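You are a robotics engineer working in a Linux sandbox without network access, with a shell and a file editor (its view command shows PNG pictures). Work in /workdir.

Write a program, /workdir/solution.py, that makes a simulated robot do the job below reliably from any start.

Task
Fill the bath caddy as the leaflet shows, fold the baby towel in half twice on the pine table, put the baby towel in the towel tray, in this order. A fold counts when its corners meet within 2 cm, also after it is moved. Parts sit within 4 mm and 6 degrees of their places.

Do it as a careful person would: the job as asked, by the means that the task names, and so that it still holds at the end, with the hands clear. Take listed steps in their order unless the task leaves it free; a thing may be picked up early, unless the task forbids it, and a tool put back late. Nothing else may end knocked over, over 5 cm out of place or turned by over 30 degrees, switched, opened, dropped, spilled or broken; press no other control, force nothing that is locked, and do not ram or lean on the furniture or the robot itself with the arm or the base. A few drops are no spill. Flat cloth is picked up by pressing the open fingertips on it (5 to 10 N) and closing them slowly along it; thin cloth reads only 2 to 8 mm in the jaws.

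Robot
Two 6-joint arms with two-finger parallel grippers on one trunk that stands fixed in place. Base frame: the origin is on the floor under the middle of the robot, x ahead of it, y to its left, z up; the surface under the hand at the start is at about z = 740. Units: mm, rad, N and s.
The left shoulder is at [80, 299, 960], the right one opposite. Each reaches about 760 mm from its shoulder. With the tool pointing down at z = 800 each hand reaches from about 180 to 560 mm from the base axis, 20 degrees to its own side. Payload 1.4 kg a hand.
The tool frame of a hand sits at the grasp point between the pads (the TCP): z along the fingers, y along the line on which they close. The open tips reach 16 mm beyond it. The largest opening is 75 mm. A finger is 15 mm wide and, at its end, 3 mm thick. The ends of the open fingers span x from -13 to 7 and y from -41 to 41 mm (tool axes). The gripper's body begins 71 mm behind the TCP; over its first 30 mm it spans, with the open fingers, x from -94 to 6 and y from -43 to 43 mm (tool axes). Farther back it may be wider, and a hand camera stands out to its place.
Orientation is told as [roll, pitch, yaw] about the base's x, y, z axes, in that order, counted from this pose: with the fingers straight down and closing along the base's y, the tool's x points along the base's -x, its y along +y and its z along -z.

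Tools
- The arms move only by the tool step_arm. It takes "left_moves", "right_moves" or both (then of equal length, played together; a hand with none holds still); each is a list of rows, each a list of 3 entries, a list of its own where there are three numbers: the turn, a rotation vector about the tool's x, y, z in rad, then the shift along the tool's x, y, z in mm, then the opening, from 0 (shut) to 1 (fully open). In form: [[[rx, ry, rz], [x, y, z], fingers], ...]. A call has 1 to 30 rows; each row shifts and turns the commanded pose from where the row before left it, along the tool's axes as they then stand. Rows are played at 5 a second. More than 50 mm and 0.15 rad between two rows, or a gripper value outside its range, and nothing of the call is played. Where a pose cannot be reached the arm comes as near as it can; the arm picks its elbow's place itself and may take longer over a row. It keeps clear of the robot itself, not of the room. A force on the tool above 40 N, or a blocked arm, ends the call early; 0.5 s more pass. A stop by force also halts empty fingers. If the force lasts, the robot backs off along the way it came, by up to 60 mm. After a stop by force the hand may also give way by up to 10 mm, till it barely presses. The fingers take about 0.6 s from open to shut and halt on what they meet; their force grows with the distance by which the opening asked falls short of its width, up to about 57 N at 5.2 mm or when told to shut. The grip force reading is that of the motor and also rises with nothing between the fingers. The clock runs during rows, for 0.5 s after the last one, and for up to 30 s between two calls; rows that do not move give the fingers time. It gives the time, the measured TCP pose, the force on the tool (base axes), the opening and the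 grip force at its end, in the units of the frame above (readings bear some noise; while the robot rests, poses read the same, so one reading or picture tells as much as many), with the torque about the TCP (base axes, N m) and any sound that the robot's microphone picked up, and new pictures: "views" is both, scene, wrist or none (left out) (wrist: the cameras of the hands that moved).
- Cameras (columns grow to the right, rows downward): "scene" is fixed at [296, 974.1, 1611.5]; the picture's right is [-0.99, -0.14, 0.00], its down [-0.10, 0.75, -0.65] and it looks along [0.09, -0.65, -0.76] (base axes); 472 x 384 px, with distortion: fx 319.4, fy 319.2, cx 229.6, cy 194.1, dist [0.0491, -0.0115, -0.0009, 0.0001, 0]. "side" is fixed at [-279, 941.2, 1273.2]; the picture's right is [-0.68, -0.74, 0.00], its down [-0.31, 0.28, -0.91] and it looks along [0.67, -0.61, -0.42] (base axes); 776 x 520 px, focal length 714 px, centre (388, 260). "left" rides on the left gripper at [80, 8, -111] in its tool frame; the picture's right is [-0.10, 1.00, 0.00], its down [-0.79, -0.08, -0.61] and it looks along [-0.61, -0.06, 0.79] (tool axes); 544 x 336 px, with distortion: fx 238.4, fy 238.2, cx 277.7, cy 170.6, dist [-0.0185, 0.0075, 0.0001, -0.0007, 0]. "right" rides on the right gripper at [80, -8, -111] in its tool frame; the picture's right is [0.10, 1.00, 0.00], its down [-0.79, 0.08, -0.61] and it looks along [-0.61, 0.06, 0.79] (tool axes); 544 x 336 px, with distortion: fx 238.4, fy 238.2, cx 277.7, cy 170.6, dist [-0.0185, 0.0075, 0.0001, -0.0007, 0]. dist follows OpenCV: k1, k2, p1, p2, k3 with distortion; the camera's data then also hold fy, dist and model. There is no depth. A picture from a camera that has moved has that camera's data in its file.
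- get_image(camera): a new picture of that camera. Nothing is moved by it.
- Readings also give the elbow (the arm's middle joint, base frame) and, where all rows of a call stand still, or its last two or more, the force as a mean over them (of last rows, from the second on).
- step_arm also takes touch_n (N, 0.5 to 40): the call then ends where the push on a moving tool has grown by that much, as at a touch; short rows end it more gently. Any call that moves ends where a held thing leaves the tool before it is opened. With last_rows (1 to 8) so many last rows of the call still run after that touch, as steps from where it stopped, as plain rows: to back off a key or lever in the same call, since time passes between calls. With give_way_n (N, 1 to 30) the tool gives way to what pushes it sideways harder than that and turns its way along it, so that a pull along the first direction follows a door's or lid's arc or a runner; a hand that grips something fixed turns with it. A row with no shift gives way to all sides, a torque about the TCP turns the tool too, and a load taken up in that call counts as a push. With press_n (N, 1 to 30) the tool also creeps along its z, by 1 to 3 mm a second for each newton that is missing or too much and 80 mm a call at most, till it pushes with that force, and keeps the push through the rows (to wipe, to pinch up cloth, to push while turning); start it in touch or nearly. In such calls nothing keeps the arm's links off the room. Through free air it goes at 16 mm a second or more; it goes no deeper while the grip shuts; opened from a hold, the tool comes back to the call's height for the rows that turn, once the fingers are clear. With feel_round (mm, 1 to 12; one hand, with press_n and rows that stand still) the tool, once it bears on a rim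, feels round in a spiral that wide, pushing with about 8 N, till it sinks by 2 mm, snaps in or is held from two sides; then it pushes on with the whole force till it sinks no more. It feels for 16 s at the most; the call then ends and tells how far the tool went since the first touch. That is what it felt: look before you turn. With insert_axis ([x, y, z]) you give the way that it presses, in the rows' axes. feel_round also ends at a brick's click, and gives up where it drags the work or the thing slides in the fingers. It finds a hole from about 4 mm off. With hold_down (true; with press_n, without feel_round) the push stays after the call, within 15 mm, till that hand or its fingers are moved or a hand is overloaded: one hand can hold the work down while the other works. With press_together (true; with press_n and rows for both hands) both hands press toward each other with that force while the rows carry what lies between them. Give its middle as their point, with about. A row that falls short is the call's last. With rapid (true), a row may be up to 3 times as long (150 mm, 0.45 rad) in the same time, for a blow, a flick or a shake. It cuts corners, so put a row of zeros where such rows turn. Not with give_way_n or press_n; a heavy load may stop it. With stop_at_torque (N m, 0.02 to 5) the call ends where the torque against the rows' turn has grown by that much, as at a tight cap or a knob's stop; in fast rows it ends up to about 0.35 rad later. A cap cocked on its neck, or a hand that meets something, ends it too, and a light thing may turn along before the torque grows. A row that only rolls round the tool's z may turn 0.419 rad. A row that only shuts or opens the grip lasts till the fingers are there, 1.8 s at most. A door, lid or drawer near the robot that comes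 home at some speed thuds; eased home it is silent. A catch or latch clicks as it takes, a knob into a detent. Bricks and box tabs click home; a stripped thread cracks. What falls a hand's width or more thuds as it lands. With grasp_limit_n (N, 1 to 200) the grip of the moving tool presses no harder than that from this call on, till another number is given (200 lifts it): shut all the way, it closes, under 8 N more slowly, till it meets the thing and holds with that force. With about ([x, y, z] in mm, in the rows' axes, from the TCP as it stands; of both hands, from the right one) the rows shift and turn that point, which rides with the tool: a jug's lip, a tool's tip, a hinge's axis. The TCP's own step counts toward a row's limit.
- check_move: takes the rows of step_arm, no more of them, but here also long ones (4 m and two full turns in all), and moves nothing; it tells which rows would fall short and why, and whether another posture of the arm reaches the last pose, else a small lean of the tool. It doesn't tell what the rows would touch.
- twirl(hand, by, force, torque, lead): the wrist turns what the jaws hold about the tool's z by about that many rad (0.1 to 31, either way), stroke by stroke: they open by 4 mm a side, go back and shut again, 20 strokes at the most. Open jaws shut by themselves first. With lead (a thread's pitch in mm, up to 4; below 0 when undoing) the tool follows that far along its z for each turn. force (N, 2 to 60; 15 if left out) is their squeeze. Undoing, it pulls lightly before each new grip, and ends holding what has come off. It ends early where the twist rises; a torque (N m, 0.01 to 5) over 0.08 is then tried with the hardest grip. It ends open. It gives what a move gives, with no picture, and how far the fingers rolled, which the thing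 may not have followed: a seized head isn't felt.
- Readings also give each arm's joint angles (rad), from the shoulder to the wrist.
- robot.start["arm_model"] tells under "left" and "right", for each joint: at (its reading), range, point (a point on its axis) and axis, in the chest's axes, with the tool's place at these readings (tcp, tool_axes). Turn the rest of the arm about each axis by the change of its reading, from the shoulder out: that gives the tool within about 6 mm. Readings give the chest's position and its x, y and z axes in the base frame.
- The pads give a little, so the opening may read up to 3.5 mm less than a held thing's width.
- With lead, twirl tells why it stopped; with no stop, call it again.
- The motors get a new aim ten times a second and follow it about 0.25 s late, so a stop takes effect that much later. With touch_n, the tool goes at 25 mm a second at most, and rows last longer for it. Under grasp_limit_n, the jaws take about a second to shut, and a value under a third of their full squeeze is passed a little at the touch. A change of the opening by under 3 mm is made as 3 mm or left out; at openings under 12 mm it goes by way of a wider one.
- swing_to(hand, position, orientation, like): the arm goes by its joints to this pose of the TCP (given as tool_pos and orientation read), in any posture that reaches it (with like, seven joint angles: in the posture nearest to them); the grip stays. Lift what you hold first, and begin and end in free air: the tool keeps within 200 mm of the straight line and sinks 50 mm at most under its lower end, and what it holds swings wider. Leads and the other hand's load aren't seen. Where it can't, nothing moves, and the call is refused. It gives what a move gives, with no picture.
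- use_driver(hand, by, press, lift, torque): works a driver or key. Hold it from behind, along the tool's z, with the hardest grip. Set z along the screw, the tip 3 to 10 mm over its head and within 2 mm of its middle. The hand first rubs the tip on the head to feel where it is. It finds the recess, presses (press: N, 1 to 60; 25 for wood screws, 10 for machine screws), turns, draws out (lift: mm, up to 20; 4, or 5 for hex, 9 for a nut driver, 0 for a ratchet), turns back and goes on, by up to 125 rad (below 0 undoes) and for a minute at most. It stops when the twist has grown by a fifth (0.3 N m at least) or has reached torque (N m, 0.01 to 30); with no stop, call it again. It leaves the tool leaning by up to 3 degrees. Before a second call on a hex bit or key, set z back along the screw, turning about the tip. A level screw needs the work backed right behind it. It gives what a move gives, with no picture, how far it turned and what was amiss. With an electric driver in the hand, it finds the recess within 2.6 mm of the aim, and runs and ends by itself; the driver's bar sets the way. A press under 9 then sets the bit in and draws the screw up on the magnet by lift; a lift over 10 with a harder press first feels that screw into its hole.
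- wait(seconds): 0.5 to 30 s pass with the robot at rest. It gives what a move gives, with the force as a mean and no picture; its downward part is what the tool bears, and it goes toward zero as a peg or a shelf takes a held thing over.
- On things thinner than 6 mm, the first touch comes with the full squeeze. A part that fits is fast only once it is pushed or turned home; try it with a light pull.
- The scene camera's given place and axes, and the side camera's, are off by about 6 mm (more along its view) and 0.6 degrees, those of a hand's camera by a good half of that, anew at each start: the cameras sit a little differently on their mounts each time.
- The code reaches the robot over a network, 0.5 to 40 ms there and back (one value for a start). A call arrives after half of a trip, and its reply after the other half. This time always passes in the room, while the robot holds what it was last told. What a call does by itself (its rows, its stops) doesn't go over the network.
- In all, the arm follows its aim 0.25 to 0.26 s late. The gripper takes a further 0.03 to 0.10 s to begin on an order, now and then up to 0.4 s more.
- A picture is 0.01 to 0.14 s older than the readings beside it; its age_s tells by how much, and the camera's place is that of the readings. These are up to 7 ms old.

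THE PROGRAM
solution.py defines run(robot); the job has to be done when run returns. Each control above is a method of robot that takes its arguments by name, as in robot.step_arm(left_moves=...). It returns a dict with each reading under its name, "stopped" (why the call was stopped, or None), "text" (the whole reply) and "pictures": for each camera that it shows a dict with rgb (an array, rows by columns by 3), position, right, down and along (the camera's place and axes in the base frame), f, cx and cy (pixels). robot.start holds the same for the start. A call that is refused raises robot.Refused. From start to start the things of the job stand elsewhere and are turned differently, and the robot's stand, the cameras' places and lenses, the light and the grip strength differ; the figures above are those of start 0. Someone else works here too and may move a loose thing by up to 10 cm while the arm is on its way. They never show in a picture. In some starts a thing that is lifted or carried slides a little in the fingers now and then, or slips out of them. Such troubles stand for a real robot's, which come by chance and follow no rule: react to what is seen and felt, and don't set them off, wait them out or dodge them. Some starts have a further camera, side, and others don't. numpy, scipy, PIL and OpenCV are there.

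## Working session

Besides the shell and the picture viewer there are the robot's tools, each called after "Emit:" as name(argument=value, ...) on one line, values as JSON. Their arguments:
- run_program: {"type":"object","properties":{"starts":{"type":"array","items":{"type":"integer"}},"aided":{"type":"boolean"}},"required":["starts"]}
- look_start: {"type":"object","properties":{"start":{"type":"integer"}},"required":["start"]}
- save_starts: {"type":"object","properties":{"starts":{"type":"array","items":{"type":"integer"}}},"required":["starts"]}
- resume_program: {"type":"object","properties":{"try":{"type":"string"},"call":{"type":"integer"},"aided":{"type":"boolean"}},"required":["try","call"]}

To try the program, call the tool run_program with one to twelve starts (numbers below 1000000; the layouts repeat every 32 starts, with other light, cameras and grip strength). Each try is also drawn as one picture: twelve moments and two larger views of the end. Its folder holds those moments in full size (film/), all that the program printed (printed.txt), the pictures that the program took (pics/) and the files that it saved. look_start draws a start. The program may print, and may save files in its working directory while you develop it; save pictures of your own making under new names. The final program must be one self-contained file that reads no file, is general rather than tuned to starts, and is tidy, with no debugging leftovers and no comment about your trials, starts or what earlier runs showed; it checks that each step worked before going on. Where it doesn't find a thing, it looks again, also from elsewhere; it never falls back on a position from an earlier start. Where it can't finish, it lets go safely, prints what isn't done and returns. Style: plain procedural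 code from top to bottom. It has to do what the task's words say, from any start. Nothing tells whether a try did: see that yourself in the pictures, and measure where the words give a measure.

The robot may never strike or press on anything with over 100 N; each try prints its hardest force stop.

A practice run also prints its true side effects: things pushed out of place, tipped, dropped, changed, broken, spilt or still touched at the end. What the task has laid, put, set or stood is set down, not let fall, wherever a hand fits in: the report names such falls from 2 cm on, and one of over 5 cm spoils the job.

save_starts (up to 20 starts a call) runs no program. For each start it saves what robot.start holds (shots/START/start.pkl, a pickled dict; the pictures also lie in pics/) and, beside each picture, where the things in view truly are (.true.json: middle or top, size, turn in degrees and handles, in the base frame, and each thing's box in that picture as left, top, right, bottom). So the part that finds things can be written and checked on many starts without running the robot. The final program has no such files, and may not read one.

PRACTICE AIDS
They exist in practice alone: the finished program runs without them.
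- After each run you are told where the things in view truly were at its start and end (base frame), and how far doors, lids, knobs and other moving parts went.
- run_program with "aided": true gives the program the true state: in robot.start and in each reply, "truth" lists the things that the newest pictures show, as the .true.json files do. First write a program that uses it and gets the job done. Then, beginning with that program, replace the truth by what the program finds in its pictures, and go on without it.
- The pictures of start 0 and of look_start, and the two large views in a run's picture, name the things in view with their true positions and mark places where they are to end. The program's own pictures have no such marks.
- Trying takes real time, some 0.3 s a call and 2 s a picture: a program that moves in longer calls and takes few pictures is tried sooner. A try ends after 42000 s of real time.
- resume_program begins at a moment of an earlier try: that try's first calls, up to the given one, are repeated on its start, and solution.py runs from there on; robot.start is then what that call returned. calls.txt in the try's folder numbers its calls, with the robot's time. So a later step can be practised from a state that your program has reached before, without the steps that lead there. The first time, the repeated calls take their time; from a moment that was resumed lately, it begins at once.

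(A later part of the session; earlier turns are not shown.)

Emit:
run_program(starts=[1036,1037,1038,1039,1040,1041,1042,1043,1044,1045,1046,1047])

```text
start 1036: the program ran to its end; ended at 1382 s after 865 calls; force stops 0; side effects: none; picture: runs/141_start1036/film.png
truly, at the start (base frame, mm): bath caddy middle [484.0, 403.0, 760.0], turned 88.0 degrees; bath foam bottle middle [523.0, 753.0, 802.0], turned 4.0 degrees; shampoo bottle middle [447.0, 830.0, 799.0], turned -149.0 degrees; body milk bottle middle [346.0, 830.0, 794.0], turned 177.0 degrees; massage oil bottle middle [540.0, 575.0, 789.0], turned -28.0 degrees; caddy divider middle [381.0, 669.0, 769.0], turned -87.0 degrees; caddy divider middle [384.0, 618.0, 769.0], turned -87.0 degrees; baby soap middle [271.0, 674.0, 752.0], turned -137.0 degrees; cream jar middle [339.0, 517.0, 763.0], turned 33.0 degrees; little duck middle [244.0, 572.0, 764.0], turned 155.0 degrees; baby hairbrush middle [219.0, 346.0, 805.0], turned -121.0 degrees; bath thermometer middle [274.0, 317.0, 797.0], turned -121.0 degrees; baby towel middle [360.0, 100.0, 745.0], its own corners [[191.0, 228.0, 743.0], [193.0, -31.0, 743.0], [529.0, -6.0, 743.0], [529.0, 219.0, 743.0]], 97% lying open; pine table top [545.0, 250.0, 740.0], turned -90.0 degrees; towel tray top [343.0, -177.0, 744.0], turned -110.0 degrees; slotted block middle [383.0, 643.0, 750.0], turned -87.0 degrees
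truly, at the end (base frame, mm): bath caddy middle [484.0, 403.0, 760.0], turned 88.0 degrees; bath foam bottle middle [440.0, 303.0, 808.0], turned -30.0 degrees; shampoo bottle middle [443.0, 359.0, 805.0], turned 125.0 degrees; body milk bottle middle [445.0, 415.0, 800.0], turned 62.0 degrees; massage oil bottle middle [448.0, 471.0, 795.0], turned -43.0 degrees; caddy divider middle [513.0, 423.0, 769.0], turned -92.0 degrees; caddy divider middle [510.0, 347.0, 769.0], turned -92.0 degrees; baby soap middle [510.0, 310.0, 758.0], turned 87.0 degrees; cream jar middle [511.0, 385.0, 769.0], turned 70.0 degrees; little duck middle [516.0, 460.0, 770.0], turned 88.0 degrees; baby hairbrush middle [523.0, 520.0, 806.0], turned 86.0 degrees; bath thermometer middle [452.0, 521.0, 798.0], turned -64.0 degrees; baby towel middle [336.0, -163.0, 756.0], its own corners [[418.0, -112.0, 753.0], [411.0, -109.0, 759.0], [409.0, -115.0, 777.0], [424.0, -115.0, 747.0]], 26% lying open; pine table top [545.0, 250.0, 740.0], turned -90.0 degrees; towel tray top [343.0, -177.0, 744.0], turned -110.0 degrees; brush block middle [256.0, 331.0, 756.0], turned -121.0 degrees
The caddy is filled, and the towel lies folded in the tray. Not done: nothing.

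start 1037: the program ran to its end; ended at 1347 s after 822 calls; force stops 0; side effects: none; picture: runs/141_start1037/film.png
truly, at the start (base frame, mm): bath caddy middle [523.0, 329.0, 760.0], turned -89.0 degrees; bath foam bottle middle [334.0, 729.0, 802.0], turned 113.0 degrees; shampoo bottle middle [331.0, 396.0, 799.0], turned 178.0 degrees; body milk bottle middle [492.0, 525.0, 794.0], turned -52.0 degrees; massage oil bottle middle [508.0, 679.0, 789.0], turned 55.0 degrees; caddy divider middle [405.0, 575.0, 769.0], turned -114.0 degrees; caddy divider middle [383.0, 528.0, 769.0], turned -114.0 degrees; baby soap middle [250.0, 404.0, 752.0], turned -63.0 degrees; cream jar middle [346.0, 315.0, 763.0], turned 126.0 degrees; little duck middle [618.0, 634.0, 764.0], turned 151.0 degrees; baby hairbrush middle [309.0, 217.0, 805.0], turned -78.0 degrees; bath thermometer middle [369.0, 233.0, 797.0], turned -78.0 degrees; baby towel middle [425.0, 51.0, 745.0], its own corners [[259.0, 183.0, 743.0], [255.0, -76.0, 743.0], [591.0, -59.0, 743.0], [597.0, 167.0, 743.0]], 95% lying open; pine table top [595.0, 200.0, 740.0], turned -90.0 degrees; towel tray top [503.0, -244.0, 744.0], turned -106.0 degrees; brush block middle [339.0, 226.0, 756.0], turned -78.0 degrees
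truly, at the end (base frame, mm): bath caddy middle [523.0, 329.0, 760.0], turned -89.0 degrees; bath foam bottle middle [561.0, 431.0, 808.0], turned 68.0 degrees; shampoo bottle middle [563.0, 375.0, 805.0], turned -172.0 degrees; body milk bottle middle [563.0, 319.0, 800.0], turned -16.0 degrees; massage oil bottle middle [565.0, 263.0, 795.0], turned 34.0 degrees; caddy divider middle [493.0, 384.0, 769.0], turned -89.0 degrees; caddy divider middle [494.0, 308.0, 769.0], turned -88.0 degrees; baby soap middle [491.0, 420.0, 758.0], turned -88.0 degrees; cream jar middle [492.0, 346.0, 769.0], turned -134.0 degrees; little duck middle [495.0, 270.0, 770.0], turned -89.0 degrees; baby hairbrush middle [491.0, 210.0, 806.0], turned -89.0 degrees; bath thermometer middle [563.0, 216.0, 798.0], turned -62.0 degrees; baby towel middle [507.0, -230.0, 756.0], its own corners [[591.0, -178.0, 753.0], [591.0, -177.0, 758.0], [590.0, -189.0, 771.0], [594.0, -180.0, 747.0]], 27% lying open; pine table top [595.0, 200.0, 740.0], turned -90.0 degrees; towel tray top [503.0, -244.0, 744.0], turned -106.0 degrees; brush block middle [344.0, 227.0, 756.0], turned -76.0 degrees
The caddy is filled, and the towel lies folded in the tray. Not done: nothing.

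start 1038: the program ran to its end; ended at 1265 s after 812 calls; force stops 0; side effects: none; picture: runs/141_start1038/film.png
truly, at the start (base frame, mm): bath caddy middle [459.0, 358.0, 760.0], turned -90.0 degrees; bath foam bottle middle [450.0, 593.0, 802.0], turned -7.0 degrees; shampoo bottle middle [599.0, 280.0, 799.0], turned -53.0 degrees; body milk bottle middle [704.0, 597.0, 794.0], turned -14.0 degrees; massage oil bottle middle [530.0, 577.0, 789.0], turned 54.0 degrees; caddy divider middle [353.0, 660.0, 769.0], turned -70.0 degrees; caddy divider middle [371.0, 611.0, 769.0], turned -70.0 degrees; baby soap middle [262.0, 690.0, 752.0], turned -71.0 degrees; cream jar middle [367.0, 543.0, 763.0], turned -175.0 degrees; little duck middle [263.0, 345.0, 764.0], turned -36.0 degrees; baby hairbrush middle [252.0, 247.0, 805.0], turned -108.0 degrees; bath thermometer middle [312.0, 230.0, 797.0], turned -108.0 degrees; baby towel middle [408.0, 41.0, 745.0], its own corners [[239.0, 170.0, 743.0], [240.0, -89.0, 743.0], [576.0, -66.0, 743.0], [578.0, 160.0, 743.0]], 96% lying open; pine table top [595.0, 200.0, 740.0], turned -90.0 degrees; towel tray top [365.0, -214.0, 744.0], turned -97.0 degrees; slotted block middle [362.0, 636.0, 750.0], turned -70.0 degrees
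truly, at the end (base frame, mm): bath caddy middle [459.0, 358.0, 760.0], turned -90.0 degrees; bath foam bottle middle [500.0, 459.0, 808.0], turned -43.0 degrees; shampoo bottle middle [500.0, 404.0, 805.0], turned 19.0 degrees; body milk bottle middle [498.0, 347.0, 800.0], turned -30.0 degrees; massage oil bottle middle [499.0, 292.0, 795.0], turned 72.0 degrees; caddy divider middle [429.0, 413.0, 769.0], turned -90.0 degrees; caddy divider middle [430.0, 337.0, 769.0], turned -90.0 degrees; baby soap middle [429.0, 451.0, 758.0], turned -90.0 degrees; cream jar middle [431.0, 376.0, 769.0], turned -159.0 degrees; little duck middle [431.0, 298.0, 770.0], turned -91.0 degrees; baby hairbrush middle [424.0, 239.0, 806.0], turned -90.0 degrees; bath thermometer middle [497.0, 241.0, 798.0], turned -89.0 degrees; baby towel middle [358.0, -223.0, 756.0], its own corners [[429.0, -157.0, 754.0], [429.0, -156.0, 765.0], [436.0, -169.0, 765.0], [433.0, -159.0, 747.0]], 27% lying open; pine table top [595.0, 200.0, 740.0], turned -90.0 degrees; towel tray top [362.0, -236.0, 744.0], turned -98.0 degrees; brush block middle [290.0, 236.0, 756.0], turned -107.0 degrees
The caddy is filled, and the towel lies folded in the tray. Not done: nothing.

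start 1039: the program ran to its end; ended at 1565 s after 974 calls; force stops 0; side effects: none; picture: runs/141_start1039/film.png
truly, at the start (base frame, mm): bath caddy middle [432.0, 366.0, 760.0], turned 100.0 degrees; bath foam bottle middle [578.0, 606.0, 802.0], turned 145.0 degrees; shampoo bottle middle [360.0, 625.0, 799.0], turned 96.0 degrees; body milk bottle middle [386.0, 683.0, 794.0], turned -97.0 degrees; massage oil bottle middle [491.0, 627.0, 789.0], turned 46.0 degrees; caddy divider middle [278.0, 672.0, 769.0], turned -91.0 degrees; caddy divider middle [278.0, 620.0, 769.0], turned -91.0 degrees; baby soap middle [467.0, 737.0, 752.0], turned 118.0 degrees; cream jar middle [238.0, 376.0, 763.0], turned -82.0 degrees; little duck middle [207.0, 449.0, 764.0], turned -124.0 degrees; baby hairbrush middle [233.0, 216.0, 805.0], turned -66.0 degrees; bath thermometer middle [289.0, 243.0, 797.0], turned -66.0 degrees; baby towel middle [360.0, 50.0, 745.0], its own corners [[191.0, 178.0, 743.0], [193.0, -81.0, 743.0], [529.0, -56.0, 743.0], [529.0, 169.0, 743.0]], 97% lying open; pine table top [545.0, 200.0, 740.0], turned -90.0 degrees; towel tray top [398.0, -196.0, 744.0], turned -84.0 degrees; brush block middle [261.0, 231.0, 756.0], turned -66.0 degrees
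truly, at the end (base frame, mm): bath caddy middle [432.0, 366.0, 760.0], turned 100.0 degrees; bath foam bottle middle [409.0, 261.0, 808.0], turned 107.0 degrees; shampoo bottle middle [400.0, 314.0, 805.0], turned 97.0 degrees; body milk bottle middle [390.0, 371.0, 800.0], turned -69.0 degrees; massage oil bottle middle [381.0, 424.0, 795.0], turned 9.0 degrees; caddy divider middle [456.0, 392.0, 769.0], turned -80.0 degrees; caddy divider middle [471.0, 317.0, 769.0], turned -79.0 degrees; baby soap middle [478.0, 280.0, 758.0], turned -80.0 degrees; cream jar middle [465.0, 354.0, 769.0], turned 166.0 degrees; little duck middle [451.0, 429.0, 770.0], turned 102.0 degrees; baby hairbrush middle [444.0, 489.0, 806.0], turned 101.0 degrees; bath thermometer middle [376.0, 472.0, 798.0], turned 37.0 degrees; baby towel middle [392.0, -206.0, 756.0], its own corners [[446.0, -130.0, 753.0], [453.0, -129.0, 759.0], [450.0, -136.0, 778.0], [452.0, -131.0, 747.0]], 27% lying open; pine table top [545.0, 200.0, 740.0], turned -90.0 degrees; towel tray top [401.0, -222.0, 744.0], turned -85.0 degrees; brush block middle [270.0, 230.0, 756.0], turned -63.0 degrees
The caddy is filled, and the towel lies folded in the tray. Not done: nothing.

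start 1040: the program ran to its end; ended at 1394 s after 889 calls; force stops 0; side effects: none; picture: runs/141_start1040/film.png
truly, at the start (base frame, mm): bath caddy middle [459.0, 358.0, 760.0], turned -90.0 degrees; bath foam bottle middle [621.0, 452.0, 802.0], turned 52.0 degrees; shampoo bottle middle [592.0, 746.0, 799.0], turned 73.0 degrees; body milk bottle middle [487.0, 626.0, 794.0], turned -32.0 degrees; massage oil bottle middle [596.0, 293.0, 789.0], turned 146.0 degrees; caddy divider middle [256.0, 553.0, 769.0], turned -95.0 degrees; caddy divider middle [252.0, 501.0, 769.0], turned -95.0 degrees; baby soap middle [403.0, 670.0, 752.0], turned -67.0 degrees; cream jar middle [277.0, 382.0, 763.0], turned -47.0 degrees; little duck middle [257.0, 289.0, 764.0], turned -164.0 degrees; baby hairbrush middle [251.0, 212.0, 805.0], turned -97.0 degrees; bath thermometer middle [313.0, 208.0, 797.0], turned -97.0 degrees; baby towel middle [385.0, 44.0, 745.0], its own corners [[207.0, 161.0, 743.0], [227.0, -98.0, 743.0], [560.0, -51.0, 743.0], [546.0, 175.0, 743.0]], 96% lying open; pine table top [595.0, 200.0, 740.0], turned -90.0 degrees; towel tray top [419.0, -216.0, 744.0], turned -92.0 degrees; brush block middle [282.0, 212.0, 756.0], turned -97.0 degrees
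truly, at the end (base frame, mm): bath caddy middle [459.0, 358.0, 760.0], turned -90.0 degrees; bath foam bottle middle [500.0, 459.0, 808.0], turned 52.0 degrees; shampoo bottle middle [498.0, 402.0, 805.0], turned 62.0 degrees; body milk bottle middle [500.0, 348.0, 800.0], turned 9.0 degrees; massage oil bottle middle [500.0, 291.0, 795.0], turned 146.0 degrees; caddy divider middle [430.0, 413.0, 769.0], turned -90.0 degrees; caddy divider middle [429.0, 337.0, 769.0], turned -90.0 degrees; baby soap middle [431.0, 451.0, 758.0], turned -90.0 degrees; cream jar middle [431.0, 373.0, 769.0], turned 11.0 degrees; little duck middle [431.0, 299.0, 770.0], turned -89.0 degrees; baby hairbrush middle [424.0, 239.0, 806.0], turned -91.0 degrees; bath thermometer middle [497.0, 241.0, 798.0], turned -108.0 degrees; baby towel middle [410.0, -227.0, 756.0], its own corners [[470.0, -154.0, 756.0], [470.0, -153.0, 762.0], [475.0, -162.0, 778.0], [476.0, -155.0, 747.0]], 27% lying open; pine table top [595.0, 200.0, 740.0], turned -90.0 degrees; towel tray top [418.0, -239.0, 744.0], turned -93.0 degrees; brush block middle [291.0, 209.0, 756.0], turned -95.0 degrees
The caddy is filled, and the towel lies folded in the tray. Not done: nothing.

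start 1041: the program ran to its end; ended at 1465 s after 922 calls; force stops 0; side effects: none; picture: runs/141_start1041/film.png
truly, at the start (base frame, mm): bath caddy middle [519.0, 284.0, 760.0], turned 97.0 degrees; bath foam bottle middle [575.0, 479.0, 802.0], turned -32.0 degrees; shampoo bottle middle [468.0, 512.0, 799.0], turned 53.0 degrees; body milk bottle middle [409.0, 594.0, 794.0], turned 105.0 degrees; massage oil bottle middle [341.0, 575.0, 789.0], turned 155.0 degrees; caddy divider middle [335.0, 464.0, 769.0], turned -91.0 degrees; caddy divider middle [334.0, 412.0, 769.0], turned -91.0 degrees; baby soap middle [256.0, 406.0, 752.0], turned -69.0 degrees; cream jar middle [243.0, 310.0, 763.0], turned -121.0 degrees; little duck middle [371.0, 298.0, 764.0], turned 44.0 degrees; baby hairbrush middle [268.0, 189.0, 805.0], turned -85.0 degrees; bath thermometer middle [330.0, 197.0, 797.0], turned -85.0 degrees; baby towel middle [410.0, 0.0, 745.0], its own corners [[241.0, 128.0, 743.0], [243.0, -131.0, 743.0], [579.0, -106.0, 743.0], [579.0, 119.0, 743.0]], 97% lying open; pine table top [595.0, 150.0, 740.0], turned -90.0 degrees; towel tray top [455.0, -301.0, 744.0], turned -88.0 degrees; slotted block middle [335.0, 438.0, 750.0], turned -91.0 degrees
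truly, at the end (base frame, mm): bath caddy middle [519.0, 284.0, 760.0], turned 97.0 degrees; bath foam bottle middle [491.0, 178.0, 808.0], turned -77.0 degrees; shampoo bottle middle [486.0, 234.0, 805.0], turned 82.0 degrees; body milk bottle middle [479.0, 290.0, 800.0], turned 102.0 degrees; massage oil bottle middle [472.0, 347.0, 795.0], turned 146.0 degrees; caddy divider middle [554.0, 232.0, 769.0], turned -83.0 degrees; caddy divider middle [546.0, 308.0, 769.0], turned -83.0 degrees; baby soap middle [560.0, 196.0, 758.0], turned -83.0 degrees; cream jar middle [550.0, 269.0, 769.0], turned 102.0 degrees; little duck middle [541.0, 346.0, 770.0], turned 98.0 degrees; baby hairbrush middle [540.0, 405.0, 806.0], turned 97.0 degrees; bath thermometer middle [469.0, 395.0, 798.0], turned -4.0 degrees; baby towel middle [448.0, -285.0, 756.0], its own corners [[506.0, -211.0, 756.0], [506.0, -210.0, 764.0], [511.0, -215.0, 767.0], [513.0, -212.0, 747.0]], 27% lying open; pine table top [595.0, 150.0, 740.0], turned -90.0 degrees; towel tray top [455.0, -301.0, 744.0], turned -88.0 degrees; slotted block middle [335.0, 436.0, 750.0], turned -91.0 degrees
While moving the soap: stopped in row 5 (left hand): the held thing left the tool; the commanded pose is now the measured one
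While moving the soap: stopped in row 5 (left hand): the held thing left the tool; the commanded pose is now the measured one
The caddy is filled, and the towel lies folded in the tray. Not done: nothing.

start 1042: the program ran to its end; ended at 2472 s after 1450 calls; force stops 0; side effects: none; picture: runs/141_start1042/film.png
truly, at the start (base frame, mm): bath caddy middle [492.0, 425.0, 760.0], turned -98.0 degrees; bath foam bottle middle [597.0, 729.0, 802.0], turned 87.0 degrees; shampoo bottle middle [433.0, 609.0, 799.0], turned -11.0 degrees; body milk bottle middle [359.0, 558.0, 794.0], turned -136.0 degrees; massage oil bottle middle [365.0, 407.0, 789.0], turned 169.0 degrees; caddy divider middle [317.0, 724.0, 769.0], turned -87.0 degrees; caddy divider middle [319.0, 672.0, 769.0], turned -87.0 degrees; baby soap middle [217.0, 711.0, 752.0], turned 177.0 degrees; cream jar middle [215.0, 570.0, 763.0], turned 36.0 degrees; little duck middle [253.0, 446.0, 764.0], turned -166.0 degrees; baby hairbrush middle [203.0, 316.0, 805.0], turned -70.0 degrees; bath thermometer middle [260.0, 340.0, 797.0], turned -70.0 degrees; baby towel middle [384.0, 155.0, 745.0], its own corners [[211.0, 279.0, 743.0], [220.0, 19.0, 743.0], [555.0, 53.0, 743.0], [550.0, 279.0, 743.0]], 95% lying open; pine table top [545.0, 300.0, 740.0], turned -90.0 degrees; towel tray top [381.0, -110.0, 744.0], turned -76.0 degrees; slotted block middle [318.0, 698.0, 750.0], turned -87.0 degrees
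truly, at the end (base frame, mm): bath caddy middle [503.0, 427.0, 760.0], turned -103.0 degrees; bath foam bottle middle [566.0, 518.0, 808.0], turned -38.0 degrees; shampoo bottle middle [553.0, 463.0, 805.0], turned 23.0 degrees; body milk bottle middle [541.0, 408.0, 800.0], turned -112.0 degrees; massage oil bottle middle [528.0, 352.0, 795.0], turned 60.0 degrees; caddy divider middle [470.0, 414.0, 769.0], turned -103.0 degrees; caddy divider middle [488.0, 488.0, 769.0], turned -103.0 degrees; baby soap middle [495.0, 524.0, 758.0], turned -102.0 degrees; cream jar middle [479.0, 451.0, 769.0], turned 58.0 degrees; little duck middle [461.0, 377.0, 770.0], turned -101.0 degrees; baby hairbrush middle [442.0, 319.0, 806.0], turned -101.0 degrees; bath thermometer middle [514.0, 305.0, 798.0], turned -127.0 degrees; baby towel middle [378.0, -122.0, 756.0], its own corners [[425.0, -35.0, 753.0], [425.0, -33.0, 762.0], [426.0, -43.0, 765.0], [430.0, -37.0, 747.0]], 27% lying open; pine table top [545.0, 300.0, 740.0], turned -90.0 degrees; towel tray top [387.0, -134.0, 744.0], turned -76.0 degrees; brush block middle [241.0, 331.0, 756.0], turned -69.0 degrees
While moving the bath foam bottle: the hand did not get to its goal
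While moving the bath foam bottle: it did not go into its place
While moving the bath foam bottle: a pose is out of reach
While moving the hairbrush: a pose is out of reach
The caddy is filled, and the towel lies folded in the tray. Not done: nothing.

start 1043: the program ran to its end; ended at 1701 s after 1004 calls; force stops 0; side effects: none; picture: runs/141_start1043/film.png
truly, at the start (base frame, mm): bath caddy middle [559.0, 358.0, 760.0], turned -90.0 degrees; bath foam bottle middle [680.0, 443.0, 802.0], turned -100.0 degrees; shampoo bottle middle [680.0, 542.0, 799.0], turned 16.0 degrees; body milk bottle middle [313.0, 601.0, 794.0], turned -131.0 degrees; massage oil bottle middle [398.0, 331.0, 789.0], turned -97.0 degrees; caddy divider middle [434.0, 567.0, 769.0], turned -96.0 degrees; caddy divider middle [429.0, 516.0, 769.0], turned -96.0 degrees; baby soap middle [534.0, 633.0, 752.0], turned 151.0 degrees; cream jar middle [347.0, 451.0, 763.0], turned -85.0 degrees; little duck middle [551.0, 539.0, 764.0], turned 176.0 degrees; baby hairbrush middle [345.0, 252.0, 805.0], turned -110.0 degrees; bath thermometer middle [405.0, 233.0, 797.0], turned -110.0 degrees; baby towel middle [575.0, 58.0, 745.0], its own corners [[410.0, 192.0, 743.0], [403.0, -67.0, 743.0], [740.0, -54.0, 743.0], [748.0, 172.0, 743.0]], 95% lying open; pine table top [695.0, 200.0, 740.0], turned -90.0 degrees; towel tray top [543.0, -216.0, 744.0], turned -103.0 degrees; brush block middle [376.0, 244.0, 756.0], turned -110.0 degrees
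truly, at the end (base frame, mm): bath caddy middle [560.0, 358.0, 760.0], turned -90.0 degrees; bath foam bottle middle [601.0, 459.0, 808.0], turned -83.0 degrees; shampoo bottle middle [601.0, 404.0, 805.0], turned 59.0 degrees; body milk bottle middle [601.0, 347.0, 800.0], turned -154.0 degrees; massage oil bottle middle [601.0, 290.0, 795.0], turned -100.0 degrees; caddy divider middle [531.0, 413.0, 769.0], turned -90.0 degrees; caddy divider middle [530.0, 337.0, 769.0], turned -90.0 degrees; baby soap middle [532.0, 450.0, 758.0], turned -91.0 degrees; cream jar middle [531.0, 376.0, 769.0], turned -44.0 degrees; little duck middle [532.0, 299.0, 770.0], turned -89.0 degrees; baby hairbrush middle [524.0, 239.0, 806.0], turned -89.0 degrees; bath thermometer middle [597.0, 242.0, 798.0], turned -98.0 degrees; baby towel middle [547.0, -205.0, 757.0], its own corners [[627.0, -153.0, 756.0], [628.0, -146.0, 758.0], [630.0, -155.0, 773.0], [628.0, -156.0, 747.0]], 27% lying open; pine table top [695.0, 200.0, 740.0], turned -90.0 degrees; towel tray top [543.0, -216.0, 744.0], turned -103.0 degrees; brush block middle [378.0, 243.0, 756.0], turned -110.0 degrees
The caddy is filled, and the towel lies folded in the tray. Not done: nothing.

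start 1044: the program ran to its end; ended at 1538 s after 925 calls; force stops 1, the hardest at 40 N; side effects: none; picture: runs/141_start1044/film.png
truly, at the start (base frame, mm): bath caddy middle [529.0, 210.0, 760.0], turned -75.0 degrees; bath foam bottle middle [444.0, 414.0, 802.0], turned 134.0 degrees; shampoo bottle middle [536.0, 462.0, 799.0], turned -142.0 degrees; body milk bottle middle [675.0, 499.0, 794.0], turned -14.0 degrees; massage oil bottle middle [287.0, 279.0, 789.0], turned 171.0 degrees; caddy divider middle [338.0, 492.0, 769.0], turned -91.0 degrees; caddy divider middle [336.0, 440.0, 769.0], turned -91.0 degrees; baby soap middle [563.0, 586.0, 752.0], turned 81.0 degrees; cream jar middle [352.0, 350.0, 763.0], turned 124.0 degrees; little duck middle [377.0, 270.0, 764.0], turned -147.0 degrees; baby hairbrush middle [293.0, 188.0, 805.0], turned -93.0 degrees; bath thermometer middle [355.0, 188.0, 797.0], turned -93.0 degrees; baby towel middle [475.0, -85.0, 745.0], its own corners [[309.0, 48.0, 743.0], [305.0, -212.0, 743.0], [641.0, -196.0, 743.0], [647.0, 30.0, 743.0]], 96% lying open; pine table top [645.0, 50.0, 740.0], turned -90.0 degrees; towel tray top [532.0, -398.0, 744.0], turned -62.0 degrees; brush block middle [324.0, 189.0, 756.0], turned -93.0 degrees
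truly, at the end (base frame, mm): bath caddy middle [529.0, 210.0, 760.0], turned -75.0 degrees; bath foam bottle middle [542.0, 318.0, 808.0], turned 109.0 degrees; shampoo bottle middle [557.0, 263.0, 805.0], turned 125.0 degrees; body milk bottle middle [571.0, 209.0, 800.0], turned 17.0 degrees; massage oil bottle middle [584.0, 154.0, 795.0], turned -88.0 degrees; caddy divider middle [488.0, 255.0, 769.0], turned -75.0 degrees; caddy divider middle [506.0, 182.0, 769.0], turned -75.0 degrees; baby soap middle [479.0, 292.0, 758.0], turned -75.0 degrees; cream jar middle [497.0, 219.0, 769.0], turned 22.0 degrees; little duck middle [517.0, 144.0, 770.0], turned -76.0 degrees; baby hairbrush middle [525.0, 85.0, 806.0], turned -75.0 degrees; bath thermometer middle [596.0, 107.0, 798.0], turned -91.0 degrees; baby towel middle [515.0, -392.0, 756.0], its own corners [[528.0, -301.0, 753.0], [522.0, -292.0, 776.0], [536.0, -300.0, 773.0], [528.0, -301.0, 747.0]], 27% lying open; pine table top [645.0, 50.0, 740.0], turned -90.0 degrees; towel tray top [532.0, -398.0, 744.0], turned -62.0 degrees; slotted block middle [337.0, 467.0, 750.0], turned -92.0 degrees
While moving the duck: stopped in row 1 (left hand): the force on the tool passed its limit at 40 N (the readings are from after the stop); the commanded pose is now the measured one
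The caddy is filled, and the towel lies folded in the tray. Not done: nothing.

start 1045: the program ran to its end; ended at 1160 s after 761 calls; force stops 0; side effects: none; picture: runs/141_start1045/film.png
truly, at the start (base frame, mm): bath caddy middle [409.0, 308.0, 760.0], turned -90.0 degrees; bath foam bottle middle [290.0, 719.0, 802.0], turned -15.0 degrees; shampoo bottle middle [548.0, 436.0, 799.0], turned -82.0 degrees; body milk bottle middle [240.0, 444.0, 794.0], turned 23.0 degrees; massage oil bottle middle [522.0, 636.0, 789.0], turned -36.0 degrees; caddy divider middle [236.0, 581.0, 769.0], turned -99.0 degrees; caddy divider middle [228.0, 530.0, 769.0], turned -99.0 degrees; baby soap middle [392.0, 517.0, 752.0], turned 110.0 degrees; cream jar middle [256.0, 334.0, 763.0], turned -106.0 degrees; little duck middle [585.0, 277.0, 764.0], turned 37.0 degrees; baby hairbrush middle [206.0, 245.0, 805.0], turned -111.0 degrees; bath thermometer middle [265.0, 226.0, 797.0], turned -111.0 degrees; baby towel middle [413.0, 6.0, 745.0], its own corners [[237.0, 126.0, 743.0], [253.0, -133.0, 743.0], [587.0, -92.0, 743.0], [576.0, 134.0, 743.0]], 96% lying open; pine table top [545.0, 150.0, 740.0], turned -90.0 degrees; towel tray top [383.0, -286.0, 744.0], turned -119.0 degrees; slotted block middle [232.0, 556.0, 750.0], turned -99.0 degrees
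truly, at the end (base frame, mm): bath caddy middle [409.0, 308.0, 760.0], turned -90.0 degrees; bath foam bottle middle [450.0, 409.0, 808.0], turned -60.0 degrees; shampoo bottle middle [449.0, 354.0, 805.0], turned -6.0 degrees; body milk bottle middle [450.0, 297.0, 800.0], turned -44.0 degrees; massage oil bottle middle [450.0, 240.0, 795.0], turned -41.0 degrees; caddy divider middle [379.0, 363.0, 769.0], turned -90.0 degrees; caddy divider middle [379.0, 287.0, 769.0], turned -90.0 degrees; baby soap middle [380.0, 403.0, 758.0], turned 90.0 degrees; cream jar middle [381.0, 324.0, 769.0], turned 28.0 degrees; little duck middle [380.0, 247.0, 770.0], turned -91.0 degrees; baby hairbrush middle [374.0, 190.0, 806.0], turned -90.0 degrees; bath thermometer middle [447.0, 191.0, 798.0], turned -124.0 degrees; baby towel middle [382.0, -270.0, 756.0], its own corners [[470.0, -234.0, 754.0], [472.0, -234.0, 762.0], [473.0, -243.0, 765.0], [476.0, -239.0, 747.0]], 27% lying open; pine table top [545.0, 150.0, 740.0], turned -90.0 degrees; towel tray top [383.0, -286.0, 744.0], turned -119.0 degrees; brush block middle [242.0, 234.0, 756.0], turned -111.0 degrees
The caddy is filled, and the towel lies folded in the tray. Not done: nothing.

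start 1046: the program ran to its end; ended at 1537 s after 935 calls; force stops 0; side effects: none; picture: runs/141_start1046/film.png
truly, at the start (base frame, mm): bath caddy middle [507.0, 388.0, 760.0], turned 91.0 degrees; bath foam bottle middle [266.0, 440.0, 802.0], turned -114.0 degrees; shampoo bottle middle [411.0, 593.0, 799.0], turned 131.0 degrees; body milk bottle middle [392.0, 801.0, 794.0], turned 27.0 degrees; massage oil bottle middle [511.0, 730.0, 789.0], turned -43.0 degrees; caddy divider middle [294.0, 664.0, 769.0], turned -83.0 degrees; caddy divider middle [301.0, 612.0, 769.0], turned -83.0 degrees; baby soap middle [515.0, 666.0, 752.0], turned 168.0 degrees; cream jar middle [385.0, 432.0, 763.0], turned 147.0 degrees; little duck middle [294.0, 357.0, 764.0], turned -178.0 degrees; baby hairbrush middle [317.0, 267.0, 805.0], turned -99.0 degrees; bath thermometer middle [379.0, 259.0, 797.0], turned -99.0 degrees; baby towel middle [444.0, 97.0, 745.0], its own corners [[274.0, 225.0, 743.0], [277.0, -34.0, 743.0], [613.0, -9.0, 743.0], [613.0, 217.0, 743.0]], 95% lying open; pine table top [595.0, 250.0, 740.0], turned -90.0 degrees; towel tray top [518.0, -165.0, 744.0], turned -69.0 degrees; slotted block middle [297.0, 638.0, 750.0], turned -83.0 degrees
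truly, at the end (base frame, mm): bath caddy middle [507.0, 388.0, 760.0], turned 91.0 degrees; bath foam bottle middle [469.0, 287.0, 808.0], turned -145.0 degrees; shampoo bottle middle [469.0, 343.0, 805.0], turned 145.0 degrees; body milk bottle middle [466.0, 399.0, 800.0], turned -69.0 degrees; massage oil bottle middle [467.0, 454.0, 795.0], turned -78.0 degrees; caddy divider middle [535.0, 409.0, 769.0], turned -89.0 degrees; caddy divider middle [536.0, 334.0, 769.0], turned -89.0 degrees; baby soap middle [537.0, 296.0, 758.0], turned 91.0 degrees; cream jar middle [538.0, 372.0, 769.0], turned -177.0 degrees; little duck middle [537.0, 448.0, 770.0], turned 92.0 degrees; baby hairbrush middle [539.0, 508.0, 806.0], turned 90.0 degrees; bath thermometer middle [469.0, 504.0, 798.0], turned -52.0 degrees; baby towel middle [509.0, -155.0, 757.0], its own corners [[536.0, -70.0, 758.0], [540.0, -62.0, 757.0], [551.0, -66.0, 775.0], [537.0, -65.0, 747.0]], 28% lying open; pine table top [595.0, 250.0, 740.0], turned -90.0 degrees; towel tray top [518.0, -165.0, 744.0], turned -69.0 degrees; brush block middle [354.0, 263.0, 756.0], turned -98.0 degrees
The caddy is filled, and the towel lies folded in the tray. Not done: nothing.

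start 1047: the program ran to its end; ended at 1432 s after 906 calls; force stops 0; side effects: none; picture: runs/141_start1047/film.png
truly, at the start (base frame, mm): bath caddy middle [455.0, 316.0, 760.0], turned -90.0 degrees; bath foam bottle middle [570.0, 516.0, 802.0], turned -163.0 degrees; shampoo bottle middle [450.0, 691.0, 799.0], turned 79.0 degrees; body milk bottle middle [580.0, 331.0, 794.0], turned -60.0 degrees; massage oil bottle middle [331.0, 490.0, 789.0], turned 166.0 degrees; caddy divider middle [337.0, 619.0, 769.0], turned -100.0 degrees; caddy divider middle [328.0, 567.0, 769.0], turned -100.0 degrees; baby soap middle [528.0, 684.0, 752.0], turned 104.0 degrees; cream jar middle [269.0, 473.0, 763.0], turned 78.0 degrees; little duck middle [331.0, 347.0, 764.0], turned 6.0 degrees; baby hairbrush middle [253.0, 220.0, 805.0], turned -89.0 degrees; bath thermometer middle [315.0, 224.0, 797.0], turned -89.0 degrees; baby towel middle [449.0, 55.0, 745.0], its own corners [[274.0, 176.0, 743.0], [288.0, -83.0, 743.0], [622.0, -42.0, 743.0], [612.0, 183.0, 743.0]], 96% lying open; pine table top [595.0, 200.0, 740.0], turned -90.0 degrees; towel tray top [462.0, -248.0, 744.0], turned -109.0 degrees; slotted block middle [333.0, 593.0, 750.0], turned -100.0 degrees
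truly, at the end (base frame, mm): bath caddy middle [455.0, 316.0, 760.0], turned -90.0 degrees; bath foam bottle middle [496.0, 417.0, 808.0], turned -166.0 degrees; shampoo bottle middle [494.0, 361.0, 805.0], turned 103.0 degrees; body milk bottle middle [496.0, 306.0, 800.0], turned 8.0 degrees; massage oil bottle middle [496.0, 248.0, 795.0], turned 100.0 degrees; caddy divider middle [425.0, 295.0, 769.0], turned -90.0 degrees; caddy divider middle [425.0, 371.0, 769.0], turned -90.0 degrees; baby soap middle [427.0, 411.0, 758.0], turned -90.0 degrees; cream jar middle [426.0, 335.0, 769.0], turned 145.0 degrees; little duck middle [425.0, 256.0, 770.0], turned -89.0 degrees; baby hairbrush middle [419.0, 197.0, 806.0], turned -92.0 degrees; bath thermometer middle [493.0, 199.0, 798.0], turned -120.0 degrees; baby towel middle [456.0, -259.0, 756.0], its own corners [[538.0, -209.0, 754.0], [539.0, -208.0, 760.0], [544.0, -220.0, 764.0], [543.0, -212.0, 747.0]], 27% lying open; pine table top [595.0, 200.0, 740.0], turned -90.0 degrees; towel tray top [454.0, -272.0, 744.0], turned -109.0 degrees; brush block middle [291.0, 223.0, 756.0], turned -88.0 degrees
While moving the soap: stopped in row 6 (left hand): the held thing left the tool; the commanded pose is now the measured one
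The caddy is filled, and the towel lies folded in the tray. Not done: nothing.
```

```bash
cd /workdir; ls; cd tmp; cat ce.py; python3 ce.py 141 2>&1 | tail -30
```

```text
dev
pics
runs
shots
solution.py
src
src_049
src_050
src_051
src_053
src_057
src_070
src_075
src_077
src_078
src_091
src_093
src_103
src_104
src_107
src_111
src_118
src_129
src_130
src_133
src_138
src_141
start0
tmp
# ce.py RUN: worst caddy errors
import sys,re,glob,numpy as np
for d in sorted(glob.glob('/workdir/runs/%s*'%sys.argv[1]),key=lambda d:int(d.split('start')[-1])):
    o=[]
    for l in open(d+'/log.txt'):
        m=re.match(r'END (.*?) (True|False) TRUE off \[(.*?)\] yaw (\S+) tilt (\S+)',l)
        if m:
            v=np.array(m[3].split(),float)
            if np.linalg.norm(v)>2.8 or abs(float(m[4]))>3 or float(m[5])>3 or m[2]=='False': o.append('%s %s %s y%s t%s'%(m[1],m[2][0],v,m[4],m[5]))
        elif l.startswith('END '): o.append(l.strip()[:60])
    print(d.split('start')[-1],'; '.join(o))
Traceback (most recent call last):
  File "/workdir/tmp/ce.py", line 5, in <module>
    for l in open(d+'/log.txt'):
             ~~~~^^^^^^^^^^^^^^
FileNotFoundError: [Errno 2] No such file or directory: '/workdir/runs/141_start1036/log.txt'
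```

```bash
cd /workdir; ls -dt */* | head -30; cat tmp/ts.py | head -40; wc solution.py
```

```text
runs/141_start1042
runs/141_start1043
runs/141_start1039
runs/141_start1046
runs/141_start1044
runs/141_start1041
runs/141_start1047
runs/141_start1036
runs/141_start1040
runs/141_start1037
runs/141_start1038
runs/141_start1045
src_141/p8_run.py
src_141/p7_towel.py
src_141/p6_caddy.py
src_141/p5_plan.py
src_141/p1b_solids.py
src_141/p4_things.py
src_141/p3_see.py
src_141/p2_cam.py
src_141/p1_arm.py
src_141/p0_head.py
dev/lib.py
src/p6_caddy.py
src/p5_plan.py
tmp/mv.py
runs/140_start448
runs/140_start465
runs/140_start450
runs/140_start454
# ts.py RUN: one line per start, corners in the towel's own frame at each stage
import sys,re,glob,numpy as np
def f(v): return '(%d %d)'%tuple(np.round(v[:2]))
for run in sys.argv[1].split(','):
  for d in sorted(glob.glob('/workdir/runs/%s*'%run),key=lambda d:int(d.split('start')[-1])):
    stage=None;yaw=ty=0;grip='';rows=[];bad=[]
    for l in open(d+'/log.txt'):
        if l.startswith('STAGE'): stage=int(l.split()[1]);n=l.split()[2]
        if l.startswith(' GRIP') and stage: m=re.search(r'\[(\S+)\] \[(\S+)\] (\w) s(\S+) d(\d*)',l);grip=m[3]+m[1]
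        if l.startswith('TRAY ') and 'yaw' in l: ty=np.radians(float(re.search(r'yaw (\S+)',l)[1]))
        if l.startswith(('TROUBLE','MESS','Error','Trace','VARIANT','lib.','Trouble')): bad.append(l[:70].strip())
        if l.startswith('SNAP') and '[' in l and l.split()[1] in('fold1','fold2','tray','jog'):
            tag=l.split()[1];c=np.array(l[l.index('[')+1:l.index(']')].split(),float).reshape(4,3)
            if tag=='fold1': e=c[3]-c[2];yaw=np.arctan2(e[1],e[0])-np.pi/2
            a=ty if tag in('tray','jog') else yaw
            if tag=='jog': grip='j'
            r=(c-c[3])@np.array([[np.cos(a),-np.sin(a),0],[np.sin(a),np.cos(a),0],[0,0,1]])
            if tag=='fold1':
                if abs(r[0,0])<100: rows.append('L%sR%s'%(f(r[0]),f(r[1]-r[2])))
            else: rows.append('%s %s%s%s%s =%.0f'%(grip,f(r[0]),f(r[1]),f(r[2]),'z%d'%r[2,2] if r[2,2]>24 else '',max(np.linalg.norm((p-q)[:2]) for p in c for q in c)))
    print(d.split('start')[-1],' | '.join(rows),*bad[:3])
  2375  16770 123143 solution.py
```

```bash
cd /workdir; ls runs/141_start1042 runs/141_start1042/film; cat runs/141_start1042/printed.txt; echo; cat runs/141_start1044/printed.txt
```

```text
runs/141_start1042:
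calls.txt
film
film.png
pics
printed.txt
solution.py

runs/141_start1042/film:
00_0s.png
01_60s.png
02_117s.png
03_241s.png
04_373s.png
05_580s.png
06_797s.png
07_985s.png
08_1214s.png
09_1655s.png
10_2044s.png
11_2472s.png
While moving the bath foam bottle: the hand did not get to its goal
While moving the bath foam bottle: it did not go into its place
While moving the bath foam bottle: a pose is out of reach
While moving the hairbrush: a pose is out of reach
The caddy is filled, and the towel lies folded in the tray. Not done: nothing.

While moving the duck: stopped in row 1 (left hand): the force on the tool passed its limit at 40 N (the readings are from after the stop); the commanded pose is now the measured one
The caddy is filled, and the towel lies folded in the tray. Not done: nothing.
```

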